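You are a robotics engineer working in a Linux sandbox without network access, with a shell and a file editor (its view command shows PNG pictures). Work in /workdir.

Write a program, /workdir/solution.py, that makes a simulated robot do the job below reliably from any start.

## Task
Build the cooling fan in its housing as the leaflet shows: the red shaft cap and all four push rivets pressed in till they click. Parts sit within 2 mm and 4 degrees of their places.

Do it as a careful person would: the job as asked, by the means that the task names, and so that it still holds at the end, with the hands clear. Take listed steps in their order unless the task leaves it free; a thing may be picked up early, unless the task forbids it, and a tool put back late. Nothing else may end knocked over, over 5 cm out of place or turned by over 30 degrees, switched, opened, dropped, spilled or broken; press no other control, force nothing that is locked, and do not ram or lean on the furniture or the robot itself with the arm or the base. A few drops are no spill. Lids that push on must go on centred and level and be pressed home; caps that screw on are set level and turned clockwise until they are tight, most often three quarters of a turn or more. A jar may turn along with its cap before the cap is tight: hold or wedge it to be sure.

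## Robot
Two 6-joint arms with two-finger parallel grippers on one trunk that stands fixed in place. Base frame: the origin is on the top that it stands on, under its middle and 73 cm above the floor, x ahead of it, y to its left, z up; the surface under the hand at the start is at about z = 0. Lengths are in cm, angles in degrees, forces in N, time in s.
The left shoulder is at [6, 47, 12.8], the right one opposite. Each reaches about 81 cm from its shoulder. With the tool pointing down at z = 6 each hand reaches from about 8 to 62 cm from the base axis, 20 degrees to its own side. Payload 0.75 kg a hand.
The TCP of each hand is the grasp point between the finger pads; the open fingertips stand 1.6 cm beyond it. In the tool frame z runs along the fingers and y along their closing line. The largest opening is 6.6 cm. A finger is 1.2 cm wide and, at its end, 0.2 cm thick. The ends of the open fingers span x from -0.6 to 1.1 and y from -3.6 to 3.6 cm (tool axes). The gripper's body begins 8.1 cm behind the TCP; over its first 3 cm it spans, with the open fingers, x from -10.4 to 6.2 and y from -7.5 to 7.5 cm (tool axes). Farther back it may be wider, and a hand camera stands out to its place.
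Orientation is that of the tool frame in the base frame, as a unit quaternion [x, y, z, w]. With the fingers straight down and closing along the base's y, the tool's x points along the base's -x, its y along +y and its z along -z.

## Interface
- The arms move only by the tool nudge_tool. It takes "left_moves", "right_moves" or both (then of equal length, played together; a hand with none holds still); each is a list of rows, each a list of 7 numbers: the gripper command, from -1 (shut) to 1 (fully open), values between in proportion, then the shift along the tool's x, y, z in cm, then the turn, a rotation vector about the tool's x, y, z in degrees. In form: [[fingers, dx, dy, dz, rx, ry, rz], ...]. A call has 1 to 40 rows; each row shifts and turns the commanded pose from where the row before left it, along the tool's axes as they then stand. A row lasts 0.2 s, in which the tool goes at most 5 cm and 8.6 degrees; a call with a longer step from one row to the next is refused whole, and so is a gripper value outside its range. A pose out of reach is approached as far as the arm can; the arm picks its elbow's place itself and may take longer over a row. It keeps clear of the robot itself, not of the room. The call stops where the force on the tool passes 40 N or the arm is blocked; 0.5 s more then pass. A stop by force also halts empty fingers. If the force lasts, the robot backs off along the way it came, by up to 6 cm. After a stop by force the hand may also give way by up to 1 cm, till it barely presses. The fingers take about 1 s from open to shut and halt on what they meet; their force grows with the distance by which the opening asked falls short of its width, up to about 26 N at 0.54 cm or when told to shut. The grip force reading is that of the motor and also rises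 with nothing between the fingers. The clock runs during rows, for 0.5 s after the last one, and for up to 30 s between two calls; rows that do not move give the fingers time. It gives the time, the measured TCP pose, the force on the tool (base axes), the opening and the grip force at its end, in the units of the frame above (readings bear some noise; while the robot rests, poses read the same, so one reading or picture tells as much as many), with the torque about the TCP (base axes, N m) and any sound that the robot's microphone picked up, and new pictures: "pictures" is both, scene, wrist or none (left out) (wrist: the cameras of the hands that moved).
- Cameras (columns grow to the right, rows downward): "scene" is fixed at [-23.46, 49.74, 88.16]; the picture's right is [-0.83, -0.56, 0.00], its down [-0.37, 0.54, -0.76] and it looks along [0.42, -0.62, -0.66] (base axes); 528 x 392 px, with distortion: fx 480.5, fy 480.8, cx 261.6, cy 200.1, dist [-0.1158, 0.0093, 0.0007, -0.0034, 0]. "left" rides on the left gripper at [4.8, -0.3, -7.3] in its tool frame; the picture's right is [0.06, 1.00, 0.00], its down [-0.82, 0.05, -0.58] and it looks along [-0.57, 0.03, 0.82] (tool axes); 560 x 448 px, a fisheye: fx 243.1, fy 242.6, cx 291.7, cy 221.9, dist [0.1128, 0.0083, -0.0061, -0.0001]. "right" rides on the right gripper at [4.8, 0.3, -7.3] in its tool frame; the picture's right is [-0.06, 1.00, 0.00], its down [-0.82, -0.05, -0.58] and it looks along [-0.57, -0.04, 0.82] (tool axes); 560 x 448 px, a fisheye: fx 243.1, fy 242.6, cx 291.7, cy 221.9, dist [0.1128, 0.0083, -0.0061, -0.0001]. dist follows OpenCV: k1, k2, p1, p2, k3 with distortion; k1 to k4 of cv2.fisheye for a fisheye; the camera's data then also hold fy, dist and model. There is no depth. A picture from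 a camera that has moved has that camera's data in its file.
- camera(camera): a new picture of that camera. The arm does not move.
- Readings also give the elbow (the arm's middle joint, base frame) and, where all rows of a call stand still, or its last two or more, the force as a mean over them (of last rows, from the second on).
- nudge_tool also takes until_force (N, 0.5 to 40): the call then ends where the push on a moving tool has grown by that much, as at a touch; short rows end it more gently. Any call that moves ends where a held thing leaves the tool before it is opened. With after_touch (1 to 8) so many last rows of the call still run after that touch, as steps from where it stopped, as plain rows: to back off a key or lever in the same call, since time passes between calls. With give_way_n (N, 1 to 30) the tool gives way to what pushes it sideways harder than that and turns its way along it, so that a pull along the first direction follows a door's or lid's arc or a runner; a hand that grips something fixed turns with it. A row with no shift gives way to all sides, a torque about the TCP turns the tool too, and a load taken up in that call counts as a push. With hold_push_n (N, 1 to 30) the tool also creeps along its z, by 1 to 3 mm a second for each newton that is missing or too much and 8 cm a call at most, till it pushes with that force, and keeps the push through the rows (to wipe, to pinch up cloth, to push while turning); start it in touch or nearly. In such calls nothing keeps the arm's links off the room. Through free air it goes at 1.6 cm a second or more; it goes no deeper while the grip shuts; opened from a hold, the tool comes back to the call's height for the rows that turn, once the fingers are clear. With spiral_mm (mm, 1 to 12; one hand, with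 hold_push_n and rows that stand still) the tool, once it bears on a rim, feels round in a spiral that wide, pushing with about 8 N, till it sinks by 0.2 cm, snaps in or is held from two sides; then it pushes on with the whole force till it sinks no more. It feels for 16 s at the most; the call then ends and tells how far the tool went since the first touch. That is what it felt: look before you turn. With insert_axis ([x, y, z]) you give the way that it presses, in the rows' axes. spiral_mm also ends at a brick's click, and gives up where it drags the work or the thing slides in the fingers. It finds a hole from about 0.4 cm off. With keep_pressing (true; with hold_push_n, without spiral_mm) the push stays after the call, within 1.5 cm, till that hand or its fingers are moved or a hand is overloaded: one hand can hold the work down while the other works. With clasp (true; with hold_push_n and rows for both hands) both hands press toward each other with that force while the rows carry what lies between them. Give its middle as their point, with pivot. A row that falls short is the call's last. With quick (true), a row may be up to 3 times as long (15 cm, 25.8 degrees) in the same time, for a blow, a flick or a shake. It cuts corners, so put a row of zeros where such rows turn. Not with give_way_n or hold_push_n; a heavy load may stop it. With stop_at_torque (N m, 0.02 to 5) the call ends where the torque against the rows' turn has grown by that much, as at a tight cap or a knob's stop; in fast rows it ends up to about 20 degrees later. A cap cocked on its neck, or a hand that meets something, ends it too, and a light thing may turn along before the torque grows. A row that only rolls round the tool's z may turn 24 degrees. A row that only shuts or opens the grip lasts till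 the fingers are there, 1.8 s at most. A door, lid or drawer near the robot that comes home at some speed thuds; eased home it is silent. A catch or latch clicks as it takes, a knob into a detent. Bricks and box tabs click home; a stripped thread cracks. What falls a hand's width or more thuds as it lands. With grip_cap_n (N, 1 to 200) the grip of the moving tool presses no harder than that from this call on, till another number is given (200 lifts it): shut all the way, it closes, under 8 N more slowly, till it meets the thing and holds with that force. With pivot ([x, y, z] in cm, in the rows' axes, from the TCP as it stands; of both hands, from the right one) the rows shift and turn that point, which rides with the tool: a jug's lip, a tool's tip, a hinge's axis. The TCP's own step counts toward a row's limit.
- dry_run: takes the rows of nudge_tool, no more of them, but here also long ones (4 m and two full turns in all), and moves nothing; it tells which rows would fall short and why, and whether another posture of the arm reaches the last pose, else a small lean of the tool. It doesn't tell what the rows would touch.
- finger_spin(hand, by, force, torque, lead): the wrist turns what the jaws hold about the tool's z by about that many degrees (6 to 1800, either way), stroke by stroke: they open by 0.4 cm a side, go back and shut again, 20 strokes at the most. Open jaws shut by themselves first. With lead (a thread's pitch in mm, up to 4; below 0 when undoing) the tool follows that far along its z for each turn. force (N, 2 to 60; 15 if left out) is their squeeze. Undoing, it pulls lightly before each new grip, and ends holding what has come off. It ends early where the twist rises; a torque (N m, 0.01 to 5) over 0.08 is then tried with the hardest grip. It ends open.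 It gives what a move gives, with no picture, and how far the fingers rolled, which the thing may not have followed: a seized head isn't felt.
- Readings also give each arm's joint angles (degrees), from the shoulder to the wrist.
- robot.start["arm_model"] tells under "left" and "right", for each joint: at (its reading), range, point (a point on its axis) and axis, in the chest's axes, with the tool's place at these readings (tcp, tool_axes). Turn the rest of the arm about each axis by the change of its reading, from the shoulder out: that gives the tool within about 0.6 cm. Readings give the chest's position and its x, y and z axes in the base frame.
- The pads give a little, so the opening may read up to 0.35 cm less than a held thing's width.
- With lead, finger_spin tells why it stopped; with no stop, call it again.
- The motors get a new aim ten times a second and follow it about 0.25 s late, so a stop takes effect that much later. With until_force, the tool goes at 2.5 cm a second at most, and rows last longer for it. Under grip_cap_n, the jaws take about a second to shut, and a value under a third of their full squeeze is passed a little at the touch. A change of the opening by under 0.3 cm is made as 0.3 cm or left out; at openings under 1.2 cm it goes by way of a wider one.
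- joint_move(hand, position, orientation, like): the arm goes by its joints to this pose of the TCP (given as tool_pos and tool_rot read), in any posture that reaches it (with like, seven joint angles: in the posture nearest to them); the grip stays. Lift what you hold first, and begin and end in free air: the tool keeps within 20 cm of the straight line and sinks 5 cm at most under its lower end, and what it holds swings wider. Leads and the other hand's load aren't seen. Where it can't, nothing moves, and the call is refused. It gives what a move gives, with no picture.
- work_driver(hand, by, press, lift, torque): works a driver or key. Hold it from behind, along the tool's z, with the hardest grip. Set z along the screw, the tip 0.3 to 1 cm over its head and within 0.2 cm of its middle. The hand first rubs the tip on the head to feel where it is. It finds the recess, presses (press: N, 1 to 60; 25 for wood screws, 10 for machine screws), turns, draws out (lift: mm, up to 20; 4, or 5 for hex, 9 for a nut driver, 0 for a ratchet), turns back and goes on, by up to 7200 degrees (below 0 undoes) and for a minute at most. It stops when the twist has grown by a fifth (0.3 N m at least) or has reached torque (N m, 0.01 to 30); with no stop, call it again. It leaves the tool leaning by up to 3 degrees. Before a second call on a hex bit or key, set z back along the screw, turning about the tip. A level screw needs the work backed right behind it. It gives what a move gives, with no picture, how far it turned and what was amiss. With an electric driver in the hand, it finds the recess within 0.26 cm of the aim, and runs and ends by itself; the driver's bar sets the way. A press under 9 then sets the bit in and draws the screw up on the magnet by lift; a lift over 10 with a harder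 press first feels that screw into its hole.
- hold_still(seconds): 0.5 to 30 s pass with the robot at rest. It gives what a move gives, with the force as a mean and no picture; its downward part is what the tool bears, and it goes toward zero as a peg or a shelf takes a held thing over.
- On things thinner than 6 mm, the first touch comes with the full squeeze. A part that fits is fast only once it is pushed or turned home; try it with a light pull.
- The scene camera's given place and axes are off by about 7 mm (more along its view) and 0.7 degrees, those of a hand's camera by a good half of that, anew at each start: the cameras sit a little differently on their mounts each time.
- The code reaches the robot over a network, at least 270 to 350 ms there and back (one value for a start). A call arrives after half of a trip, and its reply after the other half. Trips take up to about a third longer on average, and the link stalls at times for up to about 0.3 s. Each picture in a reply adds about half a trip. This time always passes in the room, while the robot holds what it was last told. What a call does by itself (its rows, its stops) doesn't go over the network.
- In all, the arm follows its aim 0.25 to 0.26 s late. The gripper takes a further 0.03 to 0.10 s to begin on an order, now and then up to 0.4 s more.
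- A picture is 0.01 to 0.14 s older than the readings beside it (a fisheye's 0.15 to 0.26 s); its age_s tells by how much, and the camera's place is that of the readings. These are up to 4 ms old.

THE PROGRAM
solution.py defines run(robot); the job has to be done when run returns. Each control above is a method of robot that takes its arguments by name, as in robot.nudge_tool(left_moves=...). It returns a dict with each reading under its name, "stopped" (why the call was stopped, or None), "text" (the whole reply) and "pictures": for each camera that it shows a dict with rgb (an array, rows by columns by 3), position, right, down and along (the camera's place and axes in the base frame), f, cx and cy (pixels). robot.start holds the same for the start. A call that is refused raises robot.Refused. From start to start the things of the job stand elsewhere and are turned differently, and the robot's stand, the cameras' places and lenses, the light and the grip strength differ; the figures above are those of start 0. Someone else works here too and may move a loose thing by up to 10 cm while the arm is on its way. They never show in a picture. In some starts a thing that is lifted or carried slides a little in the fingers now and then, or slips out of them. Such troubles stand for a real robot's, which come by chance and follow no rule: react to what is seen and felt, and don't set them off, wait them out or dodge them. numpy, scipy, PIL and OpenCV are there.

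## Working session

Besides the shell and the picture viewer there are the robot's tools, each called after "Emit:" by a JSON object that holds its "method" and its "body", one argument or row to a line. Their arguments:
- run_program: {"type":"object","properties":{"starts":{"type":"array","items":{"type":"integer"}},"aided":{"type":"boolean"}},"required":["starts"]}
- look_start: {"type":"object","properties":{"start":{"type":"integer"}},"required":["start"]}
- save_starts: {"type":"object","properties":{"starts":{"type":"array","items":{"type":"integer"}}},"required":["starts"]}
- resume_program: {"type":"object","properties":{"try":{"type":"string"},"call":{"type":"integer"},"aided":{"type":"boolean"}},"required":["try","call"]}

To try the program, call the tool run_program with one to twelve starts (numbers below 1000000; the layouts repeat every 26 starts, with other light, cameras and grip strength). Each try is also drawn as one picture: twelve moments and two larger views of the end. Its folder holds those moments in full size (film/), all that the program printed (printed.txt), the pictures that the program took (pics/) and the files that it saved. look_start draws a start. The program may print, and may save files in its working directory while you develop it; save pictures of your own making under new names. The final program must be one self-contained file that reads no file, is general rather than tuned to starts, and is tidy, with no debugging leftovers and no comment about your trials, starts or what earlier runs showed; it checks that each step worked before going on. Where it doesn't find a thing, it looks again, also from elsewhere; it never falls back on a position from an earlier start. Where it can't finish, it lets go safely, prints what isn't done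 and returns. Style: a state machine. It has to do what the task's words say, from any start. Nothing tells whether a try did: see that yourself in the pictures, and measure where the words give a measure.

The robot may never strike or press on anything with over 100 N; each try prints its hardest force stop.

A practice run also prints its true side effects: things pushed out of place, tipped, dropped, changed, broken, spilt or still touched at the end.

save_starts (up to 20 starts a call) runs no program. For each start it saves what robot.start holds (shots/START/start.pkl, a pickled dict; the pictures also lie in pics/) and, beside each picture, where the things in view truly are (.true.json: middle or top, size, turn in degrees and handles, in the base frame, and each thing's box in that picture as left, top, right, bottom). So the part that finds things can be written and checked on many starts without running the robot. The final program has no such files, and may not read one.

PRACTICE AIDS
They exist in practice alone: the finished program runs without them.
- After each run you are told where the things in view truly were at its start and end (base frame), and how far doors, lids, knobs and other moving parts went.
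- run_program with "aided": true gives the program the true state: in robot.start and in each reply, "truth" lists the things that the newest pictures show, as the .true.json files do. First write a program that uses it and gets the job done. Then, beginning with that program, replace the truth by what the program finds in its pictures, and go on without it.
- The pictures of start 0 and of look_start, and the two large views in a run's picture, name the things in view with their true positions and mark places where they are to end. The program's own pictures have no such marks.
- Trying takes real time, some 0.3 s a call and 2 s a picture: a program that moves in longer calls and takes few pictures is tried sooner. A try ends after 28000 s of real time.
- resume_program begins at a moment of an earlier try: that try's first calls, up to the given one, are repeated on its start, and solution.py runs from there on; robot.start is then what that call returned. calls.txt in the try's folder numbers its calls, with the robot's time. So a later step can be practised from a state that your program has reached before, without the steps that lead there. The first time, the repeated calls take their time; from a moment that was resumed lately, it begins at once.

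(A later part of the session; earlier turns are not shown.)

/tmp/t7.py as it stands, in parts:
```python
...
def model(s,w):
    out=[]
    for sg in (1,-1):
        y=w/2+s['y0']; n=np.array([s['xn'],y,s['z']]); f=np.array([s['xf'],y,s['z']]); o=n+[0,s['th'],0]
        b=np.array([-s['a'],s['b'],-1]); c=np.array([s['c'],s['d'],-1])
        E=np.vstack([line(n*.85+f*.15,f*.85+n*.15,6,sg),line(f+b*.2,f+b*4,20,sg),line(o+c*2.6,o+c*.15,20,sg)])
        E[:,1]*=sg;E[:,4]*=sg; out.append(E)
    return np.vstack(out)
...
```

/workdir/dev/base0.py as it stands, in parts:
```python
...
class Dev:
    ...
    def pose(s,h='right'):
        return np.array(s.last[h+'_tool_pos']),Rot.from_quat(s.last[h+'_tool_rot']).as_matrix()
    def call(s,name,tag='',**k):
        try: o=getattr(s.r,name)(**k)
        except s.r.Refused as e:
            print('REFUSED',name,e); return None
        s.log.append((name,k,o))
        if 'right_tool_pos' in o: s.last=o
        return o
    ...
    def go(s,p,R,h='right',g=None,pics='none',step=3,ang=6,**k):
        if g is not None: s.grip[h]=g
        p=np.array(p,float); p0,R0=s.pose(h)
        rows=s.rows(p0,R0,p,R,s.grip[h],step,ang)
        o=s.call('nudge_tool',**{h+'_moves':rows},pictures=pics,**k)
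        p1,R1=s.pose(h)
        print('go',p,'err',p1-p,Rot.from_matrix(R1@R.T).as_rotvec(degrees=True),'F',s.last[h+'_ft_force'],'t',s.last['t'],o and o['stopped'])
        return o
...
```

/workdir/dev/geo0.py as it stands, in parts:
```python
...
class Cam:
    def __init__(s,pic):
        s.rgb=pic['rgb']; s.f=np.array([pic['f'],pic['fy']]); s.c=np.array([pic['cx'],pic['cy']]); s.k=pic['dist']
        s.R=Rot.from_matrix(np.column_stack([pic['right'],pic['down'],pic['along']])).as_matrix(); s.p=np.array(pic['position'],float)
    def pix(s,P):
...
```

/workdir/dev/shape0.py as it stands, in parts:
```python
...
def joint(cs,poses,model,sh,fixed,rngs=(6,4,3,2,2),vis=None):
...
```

```bash
mkdir -p /workdir/src; cd /workdir; cat > src/10_geometry.py <<'E'
import cv2
import numpy as np
from scipy import ndimage
from scipy.optimize import least_squares
from scipy.spatial.transform import Rotation

# ---------------------------------------------------------------------------
# Rigid motions (4 x 4 matrices; lengths in cm, angles in degrees)
# ---------------------------------------------------------------------------

X, Y, Z = np.eye(3)


def unit(v):
    return v / (np.linalg.norm(v, axis=-1, keepdims=True) + 1e-12)


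def pose(rotation=np.eye(3), position=(0, 0, 0)):
    result = np.eye(4)
    result[:3, :3] = rotation
    result[:3, 3] = position
    return result


def shift(x=0.0, y=0.0, z=0.0):
    return pose(position=(x, y, z))


def turn(vector):
    return pose(Rotation.from_rotvec(vector, degrees=True).as_matrix())


def placed(x, y, z=0.0, yaw=0.0):
    return shift(x, y, z) @ turn(Z * yaw)


def inverse(a):
    return pose(a[:3, :3].T, -a[:3, :3].T @ a[:3, 3])


def carry(a, points):
    return np.asarray(points) @ a[:3, :3].T + a[:3, 3]


def rotation_vector(rotation):
    return Rotation.from_matrix(rotation).as_rotvec(degrees=True)


def difference(a, b):
    """Shift and turn, in the outer frame's axes, that bring pose b to pose a."""
    return np.r_[a[:3, 3] - b[:3, 3], rotation_vector(a[:3, :3] @ b[:3, :3].T)]


def displaced(a, step):
    """The counterpart of difference: pose a after such a shift and turn."""
    return pose(turn(step[3:])[:3, :3] @ a[:3, :3], a[:3, 3] + step[:3])


def angle_between(a, b):
    return np.degrees(np.arccos(np.clip(unit(a) @ unit(b), -1, 1)))


def heading(vector):
    return np.degrees(np.arctan2(vector[1], vector[0]))


def wrapped(angle, period=360.0):
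    return (angle + period / 2) % period - period / 2


def levelled(a, z=0.0):
    return placed(a[0, 3], a[1, 3], z, heading(a[:3, 0]))


def apart(a, b):
    """Horizontal distance between two poses."""
    return np.linalg.norm(a[:2, 3] - b[:2, 3])


# ---------------------------------------------------------------------------
# The right arm and its gripper
# ---------------------------------------------------------------------------

UPPER_ARM = np.array([6.0, 0.0, 30.0])
FOREARM = 30.0
WRIST_TO_TCP = 20.0
FULL_OPENING = 6.6
TIP = np.array([0.305, 0.0, 1.61])          # middle of the fingertips' end edge, tool frame
TIP_HALF_WIDTH = 0.5
TIP_THICKNESS = 0.176
DOWN = turn(Y * 180)


class Arm:
    """Kinematics of the six joints, from the shoulder out."""

    def __init__(self, shoulder):
        self.shoulder = np.asarray(shoulder, float)

    def frames(self, q):
        base = pose(position=self.shoulder) @ turn(Z * q[0])
        upper = base @ turn(Y * q[1])
        elbow = upper @ shift(*UPPER_ARM) @ turn(Y * q[2])
        roll = elbow @ shift(z=FOREARM) @ turn(Z * q[3])
        wrist = roll @ turn(Y * q[4])
        return base, upper, elbow, roll, wrist, wrist @ turn(Z * q[5]) @ shift(z=WRIST_TO_TCP)

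    def tool(self, q):
        return self.frames(q)[-1]

    def jacobian(self, q):
        """Shift (cm) and turn (degrees) of the tool for one degree of each joint."""
        frames = np.array(self.frames(q))
        axes = frames[np.arange(6), :3, [2, 1, 1, 2, 1, 2]]
        levers = frames[-1, :3, 3] - frames[:, :3, 3]
        return np.vstack([np.radians(np.cross(axes, levers)).T, axes.T])

    def joints(self, tools):
        """Joint angles, elbow up, for one tool pose or a stack of them; NaN out of reach."""
        wrist = tools[..., :3, 3] - WRIST_TO_TCP * tools[..., :3, 2] - self.shoulder
        out, up = np.hypot(wrist[..., 0], wrist[..., 1]), wrist[..., 2]
        span, upper = np.hypot(out, up), np.linalg.norm(UPPER_ARM)
        with np.errstate(invalid="ignore"):
            at_shoulder = np.arccos((span ** 2 + upper ** 2 - FOREARM ** 2) / (2 * span * upper))
            at_wrist = np.arccos((span ** 2 - upper ** 2 + FOREARM ** 2) / (2 * span * FOREARM))
        swing = np.arctan2(wrist[..., 1], wrist[..., 0])
        lean = np.arctan2(out, up) - at_shoulder - np.arctan2(UPPER_ARM[0], UPPER_ARM[2])
        pitch = np.arctan2(out, up) + at_wrist
        cs, ss, cp, sp = np.cos(swing), np.sin(swing), np.cos(pitch), np.sin(pitch)
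        forearm = np.stack([np.stack([cs * cp, ss * cp, -sp], -1),
                            np.stack([-ss, cs, 0 * cs], -1),
                            np.stack([cs * sp, ss * sp, cp], -1)], -2)
        hand = forearm @ tools[..., :3, :3]
        return np.degrees(np.stack([
            swing, lean, pitch - lean,
            np.arctan2(hand[..., 1, 2], hand[..., 0, 2]),
            np.arccos(np.clip(hand[..., 2, 2], -1, 1)),
            np.arctan2(hand[..., 2, 1], -hand[..., 2, 0])], -1))


def tool_at(point, yaw, lean=0.0):
    """Tool pose with the fingertips at a point; lean > 0 lowers the camera's side."""
    return placed(*point, yaw) @ turn(Y * -lean) @ DOWN @ shift(*-TIP)
E
cat > src/20_picture.py <<'E'


# ---------------------------------------------------------------------------
# Pictures, and fitting edge models to them
# ---------------------------------------------------------------------------

GREY, BLUE, RED, CREAM = range(4)
CHANNEL_MIX = np.array([[1 / 3, 1 / 3, 1 / 3], [-1, 0, 1], [1, -1, 0], [2.0, -0.5, -0.5]], np.float32)
POINT, TANGENT, OUTWARD, SIGN, CHANNEL = slice(0, 3), slice(3, 6), slice(6, 9), 9, 10


class View:
    """One fisheye picture of the right hand's camera."""

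    def __init__(self, picture, opening):
        self.rgb = np.asarray(picture["rgb"])
        self.focal = np.array([picture["f"], picture["fy"]])
        self.centre = np.array([picture["cx"], picture["cy"]])
        self.distortion = np.asarray(picture["dist"])
        axes = np.column_stack([picture["right"], picture["down"], picture["along"]])
        self.read_pose = pose(Rotation.from_matrix(axes).as_matrix(), picture["position"])
        self.opening = opening
        self.camera = self.read_pose
        self.size = np.array(self.rgb.shape[1::-1])
        rows, columns = np.indices(self.rgb.shape[:2])
        radius = np.hypot(columns - self.centre[0], rows - self.centre[1])
        self.blind = (radius > 1.15 * self.focal[0]) | (rows < 3) | (rows >= self.size[1] - 3)
        self.blind |= (columns < 3) | (columns >= self.size[0] - 3)
        self.hidden = self.blind.copy()
        self.colour = self._balanced(~self.blind & (rows < 0.45 * self.size[1]))
        self.channels = np.moveaxis(self.colour @ CHANNEL_MIX.T, -1, 0).copy()

    def _balanced(self, region):
        """The picture scaled so that its plain grey surfaces read (1, 1, 1)."""
        colour = cv2.GaussianBlur(self.rgb.astype(np.float32), (0, 0), 0.7)
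        sample = colour[region][::5]
        level = sample.mean(1)
        plain = np.ptp(sample, axis=1) < 0.35 * level
        if plain.sum() > 200:
            sample, level = sample[plain], level[plain]
        return colour / np.maximum(np.median(sample[level >= np.median(level)], axis=0), 1)

    def pixels(self, points):
        """Picture positions of points given in the camera's frame."""
        aside = np.hypot(points[..., 0], points[..., 1]) + 1e-9
        angle = np.arctan2(aside, points[..., 2])
        bent = angle * np.polyval(np.r_[self.distortion[3::-1], 1], np.minimum(angle, 1.5) ** 2)
        return points[..., :2] * (bent / aside)[..., None] * self.focal + self.centre

    def project(self, points):
        return self.pixels(carry(inverse(self.camera), points))

    def indices(self, pixels):
        index = np.clip(np.round(pixels), 0, self.size - 1).astype(int)
        return index[..., 1], index[..., 0]

    def sees(self, points):
        return ~self.hidden[self.indices(self.project(points))]

    def cover(self, pixels, margin=3):
        """Mark a polygon of the picture as hidden."""
        mask = np.zeros(self.hidden.shape, np.uint8)
        outline = [np.round(pixels).astype(np.int32)]
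        cv2.fillPoly(mask, outline, 1)
        cv2.polylines(mask, outline, True, 1, 2 * margin + 1)
        self.hidden = self.hidden | (mask > 0)

    def plan(self, xs, ys, z):
        """The picture laid onto a level plane: colours by (x, y), and where they are valid."""
        grid = np.stack(np.broadcast_arrays(xs[:, None], ys[None, :], z), -1)
        pixels = self.project(grid).astype(np.float32)
        colour = cv2.remap(self.colour, pixels[..., 0], pixels[..., 1], cv2.INTER_LINEAR)
        return colour, ~self.hidden[self.indices(pixels)]


def edges(points, tangents, outwards, sign, channel):
    """Edge samples. sign: +1 where the channel rises outward, -1 where it falls, 0 for either."""
    count = len(points)
    return np.c_[points, np.broadcast_to(tangents, (count, 3)), np.broadcast_to(outwards, (count, 3)),
                 np.full(count, sign), np.full(count, channel)]


def ring(radius, z, count, sign, channel=GREY, centre=(0, 0)):
    angles = (np.arange(count) + 0.5) * 2 * np.pi / count
    out = np.c_[np.cos(angles), np.sin(angles), 0 * angles]
    return edges(out * radius + [*centre, z], np.cross(Z, out), out, sign, channel)


def segment(start, end, outward, count, sign, channel=GREY):
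    start, end = np.asarray(start, float), np.asarray(end, float)
    along = (np.arange(count)[:, None] + 0.5) / count
    return edges(start + (end - start) * along, unit(end - start), outward, sign, channel)


def moved(model, a):
    rotation = a[:3, :3].T
    return np.c_[carry(a, model[:, POINT]), model[:, TANGENT] @ rotation, model[:, OUTWARD] @ rotation, model[:, SIGN:]]


def fourfold(*parts):
    return np.vstack([moved(np.vstack(parts), turn(Z * 90 * k)) for k in range(4)])


def traced(view, model, mask):
    """Pixels and outward normals of edges given in the camera's frame, and which are in sight."""
    at = view.pixels(model[:, POINT])
    along = unit(view.pixels(model[:, POINT] + 0.01 * model[:, TANGENT]) - at)
    normal = along[:, ::-1] * [1, -1]
    outward = view.pixels(model[:, POINT] + 0.01 * model[:, OUTWARD]) - at
    normal *= np.where((normal * outward).sum(1) < 0, -1, 1)[:, None]
    return at, normal, ~mask[view.indices(at)]


def profiles(view, model, at, normal, offsets):
    """Contrast across each edge, in its expected sense, at the offsets along its normal."""
    spread = normal[:, ::-1] * [1, -1]
    step = offsets[1] - offsets[0]
    wider = np.r_[offsets[0] - step, offsets, offsets[-1] + step]
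    where = (at[:, None, None] + normal[:, None, None] * wider[None, :, None, None]
             + spread[:, None, None] * np.array([-1.0, 0.0, 1.0])[None, None, :, None])
    channel = np.broadcast_to(model[:, CHANNEL, None, None], where.shape[:-1])
    values = ndimage.map_coordinates(view.channels, [channel, where[..., 1], where[..., 0]], order=1, mode="nearest")
    level = ndimage.map_coordinates(view.channels[GREY], [at[:, 1], at[:, 0]], order=1, mode="nearest")
    values = values.mean(2)
    slope = (values[:, 2:] - values[:, :-2]) / (2 * step) / (0.3 + 0.7 * level[:, None])
    return np.where(model[:, SIGN, None] == 0, np.abs(slope), slope * model[:, SIGN, None])


def edge_offsets(view, model, at, normal, reach):
    """Distance in pixels from each edge sample to its match in the picture, and the match's contrast."""
    offsets = np.arange(-reach - 0.5, reach + 0.51, 0.5)
    slope = profiles(view, model, at, normal, offsets)
    before, here, after = slope[:, :-2], slope[:, 1:-1], slope[:, 2:]
    appeal = np.where((here > before) & (here >= after), np.sqrt(np.maximum(here, 0)), 0)
    best = (appeal * np.exp(-0.5 * (offsets[1:-1] / reach) ** 2)).argmax(1)
    pick = np.arange(len(model)), best
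    bend = np.minimum(before[pick] - 2 * here[pick] + after[pick], -1e-9)
    fine = np.clip(0.25 * (before[pick] - after[pick]) / bend, -0.25, 0.25)
    return offsets[1:-1][best] + fine, appeal[pick] ** 2


class Fit:
    """A fitted pose, how well the picture fixes it, and how many of the edges in sight agree."""

    def __init__(self, where, information, matched, in_sight):
        self.pose = where
        self.information = information
        self.matched = matched
        self.share = matched / max(in_sight, 1)

    def good(self, share, matched):
        return self.share >= share and self.matched >= matched


def fit_pose(views, model, start, spread, reaches=(4, 3, 2, 2), prior=None, cameras=None, unmasked=False):
    """Pose that lays a model's edges on the pictures.

    model(view, eye) gives the edges in sight from the point eye of its own frame; spread is how far the
    pose is expected to lie from prior (x, y, z, and turns about them); cameras replaces the views' poses.
    """
    prior = start if prior is None else prior
    cameras = cameras or [view.camera for view in views]
    stiffness = np.diag(1 / np.asarray(spread, float) ** 2)
    where = start
    for reach in reaches:
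        rows, misses, trust, in_sight = [], [], [], 0
        for view, camera in zip(views, cameras):
            local = inverse(camera) @ where
            seen = moved(model(view, inverse(local)[:3, 3]), local)
            at, normal, clear = traced(view, seen, view.blind if unmasked else view.hidden)
            seen, at, normal = seen[clear], at[clear], normal[clear]
            miss, contrast = edge_offsets(view, seen, at, normal, reach)
            pull = np.stack([((view.pixels(seen[:, POINT] + 0.01 * axis) - at) * normal).sum(1) / 0.01
                             for axis in (X, Y, Z)], 1) @ camera[:3, :3].T
            lever = carry(camera, seen[:, POINT]) - where[:3, 3]
            rows.append(np.c_[pull, np.radians(np.cross(lever, pull))])
            misses.append(miss)
            trust.append(np.clip((contrast - 0.008) / 0.03, 0, 1))
            in_sight += len(seen)
        rows, misses, trust = np.vstack(rows), np.concatenate(misses), np.concatenate(trust)
        step = np.zeros(6)
        for scale in (0.6 * reach, 0.4 * reach, 0.3 * reach, 0.3 * reach):
            weights = trust / (1 + ((misses - rows @ step) / scale) ** 2) ** 2 / 0.5
            information = rows.T @ (rows * weights[:, None])
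            step = np.linalg.solve(information + stiffness,
                                   rows.T @ (weights * misses) - stiffness @ difference(where, prior))
        where = displaced(where, step)
    matched = np.sum((trust > 0.15) & (np.abs(misses - rows @ step) < 0.8))
    return Fit(where, information, int(matched), in_sight)


def best_guesses(view, model, guesses, window, count=3, camera=None, unmasked=False):
    """Slide each guessed pose across the picture, up to window pixels; the poses whose edges lie best."""
    camera = view.camera if camera is None else camera
    smooth = [cv2.GaussianBlur(channel, (0, 0), 1.0) for channel in view.channels]
    scale = 1 / (0.3 + 0.7 * smooth[GREY])
    slopes = np.array([np.stack(np.gradient(channel)[::-1], -1) * scale[..., None] for channel in smooth])
    mask = view.blind if unmasked else view.hidden
    steps = np.arange(-window, window + 0.1, 1.0 if window <= 8 else 2.0)
    slides = np.stack(np.meshgrid(steps, steps), -1).reshape(-1, 2)
    found = []
    for guess in guesses:
        local = inverse(camera) @ guess
        seen = moved(model(view, inverse(local)[:3, 3]), local)
        at, normal, _ = traced(view, seen, mask)
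        index = view.indices(at + slides[:, None])
        slope = (slopes[(seen[:, CHANNEL].astype(int),) + index] * normal).sum(-1)
        slope = np.where(seen[:, SIGN] == 0, 0.5 * np.abs(slope), slope * seen[:, SIGN])
        scores = (np.tanh(slope / 0.04) * ~mask[index]).sum(1)
        middle = seen[:, POINT].mean(0)
        across = np.linalg.svd(middle[None])[2][1:]
        rate = np.stack([view.pixels(middle + 0.01 * axis) - view.pixels(middle) for axis in across], 1) / 0.01
        slide = np.linalg.solve(rate, slides[scores.argmax()]) @ across
        found.append((scores.max(), shift(*camera[:3, :3] @ slide) @ guess))
    return [guess for _, guess in sorted(found, key=lambda item: -item[0])[:count]]
E
cat > src/30_models.py <<'E'


# ---------------------------------------------------------------------------
# Shapes of the parts and of the fingers
# ---------------------------------------------------------------------------

HOUSING_HALF = 6.2
HOUSING_TOP = 3.77
BORE_RADIUS = 5.72
HOLE_OFFSET = 5.25
SHAFT_TOP = 4.2

ROTOR_RADIUS = 5.4
HUB_RADIUS = 2.0
HUB_TOP = 2.4
BLADE_TOP = 1.7

GUARD_RADIUS = 5.7
GUARD_TOP = 1.4
EAR_TOP = 0.3
KNOB_RADIUS = 1.7
KNOB_TOP = 2.7

CAP_RADIUS = 0.8
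CAP_TOP = 1.1

FLANGE_RADIUS = 0.65
HEAD_RADIUS = 0.6
HEAD_TOP = 0.9
SHANK_RADIUS = 0.22
SHANK_LENGTH = 1.2


def sight_radius(model, eye, z):
    """How far from the axis each edge's line of sight passes through the height z."""
    points = model[:, POINT]
    crossing = points + (eye - points) * ((z - points[:, 2]) / (eye[2] - points[:, 2]))[:, None]
    return np.hypot(crossing[:, 0], crossing[:, 1])


def facing(model, eye):
    """Cosine by which each edge's outward side faces the eye."""
    return (model[:, OUTWARD] * unit(eye - model[:, POINT])).sum(1)


def flanks(eye, lower, upper, count, sign, channel):
    """The two outline edges of a round body between two (radius, z) points of its profile."""
    toward = unit(eye * [1, 1, 0])
    lean = min(lower[0] / max(np.hypot(eye[0], eye[1]), 1e-6), 1.0)
    sides = [toward * lean + side * np.cross(Z, toward) * np.sqrt(1 - lean ** 2) for side in (1, -1)]
    return np.vstack([segment(out * lower[0] + Z * lower[1], out * upper[0] + Z * upper[1], out, count, sign, channel)
                      for out in sides])


def finger_corners(opening):
    """The near and far inner corners of the +y fingertip, and the two outline edges that run back from it."""
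    inner = TIP + Y * opening / 2
    return (inner + X * TIP_HALF_WIDTH, inner - X * TIP_HALF_WIDTH,
            np.array([0.199, 0.443, -1.0]), np.array([-0.352, 0.097, -1.0]))


def finger_edges(view, eye):
    near, far, outer, inner = finger_corners(view.opening)
    back = near + Y * TIP_THICKNESS
    one = np.vstack([segment(near - 0.15 * X, far + 0.15 * X, -Y, 6, 1),
                     segment(far + 0.2 * inner, far + 4.0 * inner, -Y, 20, 1),
                     segment(back + 0.15 * outer, back + 2.6 * outer, Z, 20, 1)])
    return np.vstack([one, moved(one, pose(np.diag([1, -1, 1])))])


def finger_outlines(opening):
    """For each finger, tool-frame points along the border of what it hides from the camera."""
    near, far, outer, inner = finger_corners(opening)
    back = near + Y * TIP_THICKNESS
    shoulder = back + 3.6 * outer
    border = np.vstack([shoulder + np.outer([30, 12, 8, 5, 3, 1.5], Y), back + np.outer(np.linspace(3.6, 0, 5), outer),
                        near, far + np.outer(np.linspace(0, 13, 9), inner), far + 13 * inner + 30 * Y])
    return border, border * [1, -1, 1]


HOUSING_FRAME = fourfold(ring(0.21, HOUSING_TOP, 10, 1, centre=(HOLE_OFFSET, HOLE_OFFSET)),
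                         segment([HOUSING_HALF, -4.3, HOUSING_TOP], [HOUSING_HALF, 4.3, HOUSING_TOP], X, 18, 0))
HOUSING_FEET = fourfold(segment([HOUSING_HALF, -5.6, 0], [HOUSING_HALF, 5.6, 0], X, 14, 0))
BORE_RIM = ring(BORE_RADIUS, HOUSING_TOP, 84, 1)
BORE_INSIDE = np.vstack([ring(BORE_RADIUS, 0, 48, 0), ring(1.85, 0.8, 24, -1, RED)])


def frame_edges(view, eye):
    """The housing's outside, in sight whatever has been put into it."""
    return np.vstack([HOUSING_FRAME, BORE_RIM, HOUSING_FEET[facing(HOUSING_FEET, eye) > 0.15]])


def housing_edges(view, eye):
    inside = BORE_INSIDE[sight_radius(BORE_INSIDE, eye, HOUSING_TOP) < BORE_RADIUS - 0.2]
    return np.vstack([frame_edges(view, eye), inside])
E
cat > src/40_calibration.py <<'E'


# ---------------------------------------------------------------------------
# Where the hand and its camera truly are
# ---------------------------------------------------------------------------

JOINT_SPREAD = np.array([0.05, 1.0, 1.0, 3.0, 3.0, 3.0])
MOUNT_SPREAD = np.array([0.4, 0.4, 0.4, 0.4, 0.4, 0.4])
READING_NOISE = np.array([0.04, 0.04, 0.04, 0.1, 0.1, 0.1])


def whitener(information, noise):
    """Matrix that scales a pose error to standard deviations."""
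    covariance = np.linalg.inv(information + 1e-3 * np.eye(6)) + np.diag(np.square(noise))
    return np.linalg.inv(np.linalg.cholesky(covariance))


class Calibration:
    """Errors of the joint readings and of the camera's mount, learnt from things that lie on the table."""

    def __init__(self, arm, given_mount):
        self.arm = arm
        self.given_mount = given_mount
        self.mount = given_mount
        self.offsets = np.zeros(6)
        self.finger_fit = None
        self.landmarks = []
        self.sightings = []

    def read_joints(self, view):
        return self.arm.joints(view.read_pose @ inverse(self.given_mount))

    def tool(self, joints):
        return self.arm.tool(joints + self.offsets)

    def joints(self, tools):
        return self.arm.joints(tools) - self.offsets

    def place(self, view):
        """Give a view its true camera pose and mask the fingers in it."""
        view.tool = self.tool(self.read_joints(view))
        view.camera = view.tool @ self.mount
        view.hidden = view.blind
        for outline in finger_outlines(view.opening):
            view.cover(view.pixels(carry(inverse(self.mount), outline)))
        return view

    def learn_fingers(self, views):
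        """Fix the mount by the outline of the fingers; False if it is not found."""
        mounts = [self.mount] * len(views)
        starts = best_guesses(views[0], finger_edges, [shift(*step * unit(TIP - self.mount[:3, 3]))
                                                       for step in np.arange(-0.9, 1.0, 0.3)],
                              24, 3, self.mount, unmasked=True)
        fits = [fit_pose(views, finger_edges, start, [1, 1, 1, 0.4, 0.4, 0.4], (5, 4, 3, 2, 2), np.eye(4), mounts, True)
                for start in starts]
        best = max(fits, key=lambda fit: fit.matched)
        if not best.good(0.5, 60):
            return False
        self.finger_fit = (inverse(self.mount) @ best.pose, whitener(best.information, [0.01] * 3 + [0.15] * 3))
        self.mount = inverse(self.finger_fit[0])
        return True

    def add_landmark(self, where):
        self.landmarks.append(np.r_[where[:2, 3], heading(where[:3, 0])])
        return len(self.landmarks) - 1

    def landmark(self, index):
        x, y, yaw = self.landmarks[index]
        return placed(x, y, 0, yaw)

    def add_sighting(self, index, view, fit):
        self.sightings.append((index, self.read_joints(view), inverse(view.camera) @ fit.pose,
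                               whitener(fit.information, READING_NOISE)))

    def solve(self):
        def residuals(values):
            mount = displaced(self.given_mount, values[6:12])
            parts = [values[:6] / JOINT_SPREAD, values[6:12] / MOUNT_SPREAD]
            if self.finger_fit is not None:
                parts.append(self.finger_fit[1] @ difference(mount @ self.finger_fit[0], np.eye(4)))
            for index, joints, seen, weight in self.sightings:
                x, y, yaw = values[12 + 3 * index:15 + 3 * index]
                parts.append(weight @ difference(self.arm.tool(joints + values[:6]) @ mount @ seen, placed(x, y, 0, yaw)))
            return np.concatenate(parts)

        start = np.r_[self.offsets, difference(self.mount, self.given_mount), np.ravel(self.landmarks)]
        result = least_squares(residuals, start, loss="soft_l1", f_scale=2.0, max_nfev=15)
        self.offsets = result.x[:6]
        self.mount = displaced(self.given_mount, result.x[6:12])
        self.landmarks = list(result.x[12:].reshape(-1, 3))
        return result.fun
E
cat > dev/lib.py <<'E'
import glob,pickle,os,json,time,sys
os.environ.setdefault('OMP_NUM_THREADS','1'); os.environ.setdefault('OPENBLAS_NUM_THREADS','1')
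exec(''.join(open(f).read() for f in sorted(glob.glob('/workdir/src/[0-8]*.py'))))
np.set_printoptions(precision=2,suppress=True,linewidth=170)
def rpose(o,h='right'): return pose(Rotation.from_quat(o[h+'_tool_rot']).as_matrix(),o[h+'_tool_pos'])
def load(run):
    log=pickle.load(open(f'/workdir/runs/{run}/log.pkl','rb')); out=[]; last=None
    for n,k,o in log:
        if 'right_tool_pos' in o: last=o
        if 'right' in o.get('pictures',{}):
            c=View(o['pictures']['right'],last['right_grip_width']); c.rd=last; out.append(c)
    return out,log
def overlay(view,model,where,camera=None,sc=2,half=None,gamma=.75,txt=''):
    local=inverse(view.camera if camera is None else camera)@where; E=moved(model(view,inverse(local)[:3,3]),local); at,n,ok=traced(view,E,view.hidden)
    miss,con=edge_offsets(view,E,at,n,2)
    im=cv2.resize((255*np.clip(view.rgb[:,:,::-1]/255.,0,1)**gamma).astype(np.uint8),None,fx=sc,fy=sc,interpolation=cv2.INTER_CUBIC)
    for u,o,m,c in zip(at,ok,miss,con):
        x,y=np.round((u+.5)*sc-1).astype(int)
        if 0<=x<im.shape[1] and 0<=y<im.shape[0]: im[y:y+2,x:x+2]=(0,255,255) if not o else (0,255,0) if abs(m)<.8 and c>.0125 else (0,0,255)
    if half:
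        c=(at.min(0)+at.max(0))/2*sc; h=int(half*sc); im=np.pad(im,((h,h),(h,h),(0,0))); x,y=np.clip(c.astype(int),0,np.array(im.shape[1::-1])-2*h); im=im[y:y+2*h,x:x+2*h].copy()
    cv2.putText(im,txt,(3,12),0,.45,(0,255,255),1)
    return im
def sheet(ims,cols,fn='/tmp/a.png'):
    h=max(i.shape[0] for i in ims);w=max(i.shape[1] for i in ims)
    ims=[np.pad(i,((0,h-i.shape[0]),(0,w-i.shape[1]),(0,0))) for i in ims]
    while len(ims)%cols: ims.append(np.zeros_like(ims[0]))
    cv2.imwrite(fn,np.vstack([np.hstack(ims[i:i+cols]) for i in range(0,len(ims),cols)]))
E
cat > /tmp/t9.py <<'E'
exec(open('/workdir/dev/lib.py').read())
for s in range(0,26,3):
    d=pickle.load(open(f'shots/{s}/start.pkl','rb')); m=d['arm_model']['right']; arm=Arm(np.array(m['point'][1])+[0,0,12.8]); q=np.delete(m['at'],2)
    T=pose(np.array(m['tool_axes']).T,np.array(m['tcp'])+[0,0,12.8]); v=View(d['pictures']['right'],d['right_grip_width'])
    X0=inverse(arm.tool(q))@v.read_pose; c=Calibration(arm,X0); t=time.time(); ok=c.learn_fingers([v])
    print(m['point'][1],difference(arm.tool(q),T),arm.joints(T)-q,X0[:3,3],ok,difference(c.mount,X0),v.focal,'%.1f'%(time.time()-t))
E
python3 /tmp/t9.py
```

```text
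[6.0, -47.0, 0.0] [ 0.04  0.   -0.02  0.01  0.04  0.04] [-0.   -0.09  0.05 -0.01 -0.    0.04] [ 4.77  0.35 -7.29] True [ 0.17 -0.31 -0.27  0.12 -0.37  0.11] [243.1 242.6] 0.1
[6.0, -47.0, 0.0] [ 0.02  0.02 -0.02  0.    0.05  0.05] [ 0.01 -0.08  0.05 -0.03 -0.01  0.05] [ 4.81  0.18 -7.29] True [-0.27  0.05  0.14 -0.08  0.04  0.12] [243.1 242.6] 0.1
[6.0, -47.0, 0.0] [ 0.03  0.02 -0.02  0.    0.05  0.05] [ 0.   -0.09  0.05 -0.02  0.    0.05] [ 4.87  0.21 -7.31] True [-0.04  0.21 -0.04  0.28  0.13  0.31] [243.1 242.6] 0.1
[6.0, -47.0, 0.0] [ 0.03  0.02 -0.02  0.01  0.05  0.04] [ 0.02 -0.09  0.05 -0.03 -0.    0.05] [ 4.83  0.19 -7.29] True [ 0.   -0.11  0.38  0.05 -0.15 -0.22] [243.1 242.6] 0.1
[6.0, -47.0, 0.0] [ 0.04  0.02 -0.02 -0.    0.05  0.04] [ 0.   -0.1   0.06 -0.01 -0.01  0.04] [ 4.86  0.21 -7.3 ] True [-0.18 -0.02 -0.41 -0.19  0.14  0.02] [243.1 242.6] 0.1
[6.0, -47.0, 0.0] [ 0.03  0.01 -0.01  0.    0.04  0.05] [-0.01 -0.08  0.05 -0.   -0.01  0.04] [ 4.75  0.33 -7.29] True [ 0.44 -0.35  0.   -0.1  -0.22  0.09] [243.1 242.6] 0.1
[6.0, -47.0, 0.0] [ 0.03  0.03 -0.02  0.    0.04  0.05] [ 0.   -0.09  0.05 -0.03  0.    0.04] [ 4.87  0.25 -7.31] True [-0.26  0.16  0.58 -0.19 -0.38  0.34] [243.1 242.6] 0.1
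[6.0, -47.0, 0.0] [ 0.03  0.02 -0.02  0.    0.05  0.04] [ 0.02 -0.09  0.04 -0.02  0.    0.05] [ 4.87  0.21 -7.3 ] True [-0.78  0.07  0.28 -0.21 -0.27 -0.14] [243.1 242.6] 0.1
[6.0, -47.0, 0.0] [ 0.03  0.02 -0.02 -0.    0.05  0.04] [ 0.   -0.09  0.06 -0.02 -0.02  0.05] [ 4.72  0.23 -7.32] True [-0.12  0.04  0.45  0.24 -0.17  0.01] [243.1 242.6] 0.1
```

```bash
cd /workdir && ls -la . src dev runs && cat src/10_geometry.py
```

```text
.:
total 40
drwxr-xr-x  8 agent agent 4096 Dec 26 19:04 .
drwxr-xr-x 22 root  root  4096 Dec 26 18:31 ..
drwxr-xr-x  2 agent agent 4096 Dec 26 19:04 dev
drwxr-xr-x  2 agent agent 4096 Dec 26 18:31 pics
drwxr-xr-x  9 agent agent 4096 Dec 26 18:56 runs
drwxr-xr-x 28 agent agent 4096 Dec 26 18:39 shots
-rw-r--r--  1 agent agent 3488 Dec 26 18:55 solution.py
drwxr-xr-x  2 agent agent 4096 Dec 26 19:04 src
drwxr-xr-x  3 agent agent 4096 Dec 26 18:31 start0
-rw-r--r--  1 agent agent 1095 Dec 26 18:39 survey.py

dev:
total 36
drwxr-xr-x 2 agent agent 4096 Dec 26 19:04 .
drwxr-xr-x 8 agent agent 4096 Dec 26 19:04 ..
-rw-r--r-- 1 agent agent 2419 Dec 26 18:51 base0.py
-rw-r--r-- 1 agent agent 1603 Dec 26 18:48 geo0.py
-rw-r--r-- 1 agent agent  853 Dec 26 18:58 kin0.py
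-rw-r--r-- 1 agent agent 1909 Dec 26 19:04 lib.py
-rw-r--r-- 1 agent agent  996 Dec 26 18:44 mont.py
-rw-r--r-- 1 agent agent 4201 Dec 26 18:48 shape0.py

runs:
total 36
drwxr-xr-x 9 agent agent 4096 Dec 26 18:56 .
drwxr-xr-x 8 agent agent 4096 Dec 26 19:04 ..
drwxr-xr-x 3 agent agent 4096 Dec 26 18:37 002_start1
drwxr-xr-x 4 agent agent 4096 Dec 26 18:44 004_start0
drwxr-xr-x 4 agent agent 4096 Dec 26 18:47 005_start0
drwxr-xr-x 4 agent agent 4096 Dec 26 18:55 006_start0
drwxr-xr-x 4 agent agent 4096 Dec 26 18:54 006_start2
drwxr-xr-x 4 agent agent 4096 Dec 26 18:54 006_start5
drwxr-xr-x 4 agent agent 4096 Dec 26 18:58 007_start0

src:
total 36
drwxr-xr-x 2 agent agent  4096 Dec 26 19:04 .
drwxr-xr-x 8 agent agent  4096 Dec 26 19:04 ..
-rw-r--r-- 1 agent agent  4873 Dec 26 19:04 10_geometry.py
-rw-r--r-- 1 agent agent 11082 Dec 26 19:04 20_picture.py
-rw-r--r-- 1 agent agent  3615 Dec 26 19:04 30_models.py
-rw-r--r-- 1 agent agent  4034 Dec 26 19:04 40_calibration.py
import cv2
import numpy as np
from scipy import ndimage
from scipy.optimize import least_squares
from scipy.spatial.transform import Rotation

# ---------------------------------------------------------------------------
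# Rigid motions (4 x 4 matrices; lengths in cm, angles in degrees)
# ---------------------------------------------------------------------------

X, Y, Z = np.eye(3)


def unit(v):
    return v / (np.linalg.norm(v, axis=-1, keepdims=True) + 1e-12)


def pose(rotation=np.eye(3), position=(0, 0, 0)):
    result = np.eye(4)
    result[:3, :3] = rotation
    result[:3, 3] = position
    return result


def shift(x=0.0, y=0.0, z=0.0):
    return pose(position=(x, y, z))


def turn(vector):
    return pose(Rotation.from_rotvec(vector, degrees=True).as_matrix())


def placed(x, y, z=0.0, yaw=0.0):
    return shift(x, y, z) @ turn(Z * yaw)


def inverse(a):
    return pose(a[:3, :3].T, -a[:3, :3].T @ a[:3, 3])


def carry(a, points):
    return np.asarray(points) @ a[:3, :3].T + a[:3, 3]


def rotation_vector(rotation):
    return Rotation.from_matrix(rotation).as_rotvec(degrees=True)


def difference(a, b):
    """Shift and turn, in the outer frame's axes, that bring pose b to pose a."""
    return np.r_[a[:3, 3] - b[:3, 3], rotation_vector(a[:3, :3] @ b[:3, :3].T)]


def displaced(a, step):
    """The counterpart of difference: pose a after such a shift and turn."""
    return pose(turn(step[3:])[:3, :3] @ a[:3, :3], a[:3, 3] + step[:3])


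def angle_between(a, b):
    return np.degrees(np.arccos(np.clip(unit(a) @ unit(b), -1, 1)))


def heading(vector):
    return np.degrees(np.arctan2(vector[1], vector[0]))


def wrapped(angle, period=360.0):
    return (angle + period / 2) % period - period / 2


def levelled(a, z=0.0):
    return placed(a[0, 3], a[1, 3], z, heading(a[:3, 0]))


def apart(a, b):
    """Horizontal distance between two poses."""
    return np.linalg.norm(a[:2, 3] - b[:2, 3])


# ---------------------------------------------------------------------------
# The right arm and its gripper
# ---------------------------------------------------------------------------

UPPER_ARM = np.array([6.0, 0.0, 30.0])
FOREARM = 30.0
WRIST_TO_TCP = 20.0
FULL_OPENING = 6.6
TIP = np.array([0.305, 0.0, 1.61])          # middle of the fingertips' end edge, tool frame
TIP_HALF_WIDTH = 0.5
TIP_THICKNESS = 0.176
DOWN = turn(Y * 180)


class Arm:
    """Kinematics of the six joints, from the shoulder out."""

    def __init__(self, shoulder):
        self.shoulder = np.asarray(shoulder, float)

    def frames(self, q):
        base = pose(position=self.shoulder) @ turn(Z * q[0])
        upper = base @ turn(Y * q[1])
        elbow = upper @ shift(*UPPER_ARM) @ turn(Y * q[2])
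        roll = elbow @ shift(z=FOREARM) @ turn(Z * q[3])
        wrist = roll @ turn(Y * q[4])
        return base, upper, elbow, roll, wrist, wrist @ turn(Z * q[5]) @ shift(z=WRIST_TO_TCP)

    def tool(self, q):
        return self.frames(q)[-1]

    def jacobian(self, q):
        """Shift (cm) and turn (degrees) of the tool for one degree of each joint."""
        frames = np.array(self.frames(q))
        axes = frames[np.arange(6), :3, [2, 1, 1, 2, 1, 2]]
        levers = frames[-1, :3, 3] - frames[:, :3, 3]
        return np.vstack([np.radians(np.cross(axes, levers)).T, axes.T])

    def joints(self, tools):
        """Joint angles, elbow up, for one tool pose or a stack of them; NaN out of reach."""
        wrist = tools[..., :3, 3] - WRIST_TO_TCP * tools[..., :3, 2] - self.shoulder
        out, up = np.hypot(wrist[..., 0], wrist[..., 1]), wrist[..., 2]
        span, upper = np.hypot(out, up), np.linalg.norm(UPPER_ARM)
        with np.errstate(invalid="ignore"):
            at_shoulder = np.arccos((span ** 2 + upper ** 2 - FOREARM ** 2) / (2 * span * upper))
            at_wrist = np.arccos((span ** 2 - upper ** 2 + FOREARM ** 2) / (2 * span * FOREARM))
        swing = np.arctan2(wrist[..., 1], wrist[..., 0])
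        lean = np.arctan2(out, up) - at_shoulder - np.arctan2(UPPER_ARM[0], UPPER_ARM[2])
        pitch = np.arctan2(out, up) + at_wrist
        cs, ss, cp, sp = np.cos(swing), np.sin(swing), np.cos(pitch), np.sin(pitch)
        forearm = np.stack([np.stack([cs * cp, ss * cp, -sp], -1),
                            np.stack([-ss, cs, 0 * cs], -1),
                            np.stack([cs * sp, ss * sp, cp], -1)], -2)
        hand = forearm @ tools[..., :3, :3]
        return np.degrees(np.stack([
            swing, lean, pitch - lean,
            np.arctan2(hand[..., 1, 2], hand[..., 0, 2]),
            np.arccos(np.clip(hand[..., 2, 2], -1, 1)),
            np.arctan2(hand[..., 2, 1], -hand[..., 2, 0])], -1))


def tool_at(point, yaw, lean=0.0):
    """Tool pose with the fingertips at a point; lean > 0 lowers the camera's side."""
    return placed(*point, yaw) @ turn(Y * -lean) @ DOWN @ shift(*-TIP)
```

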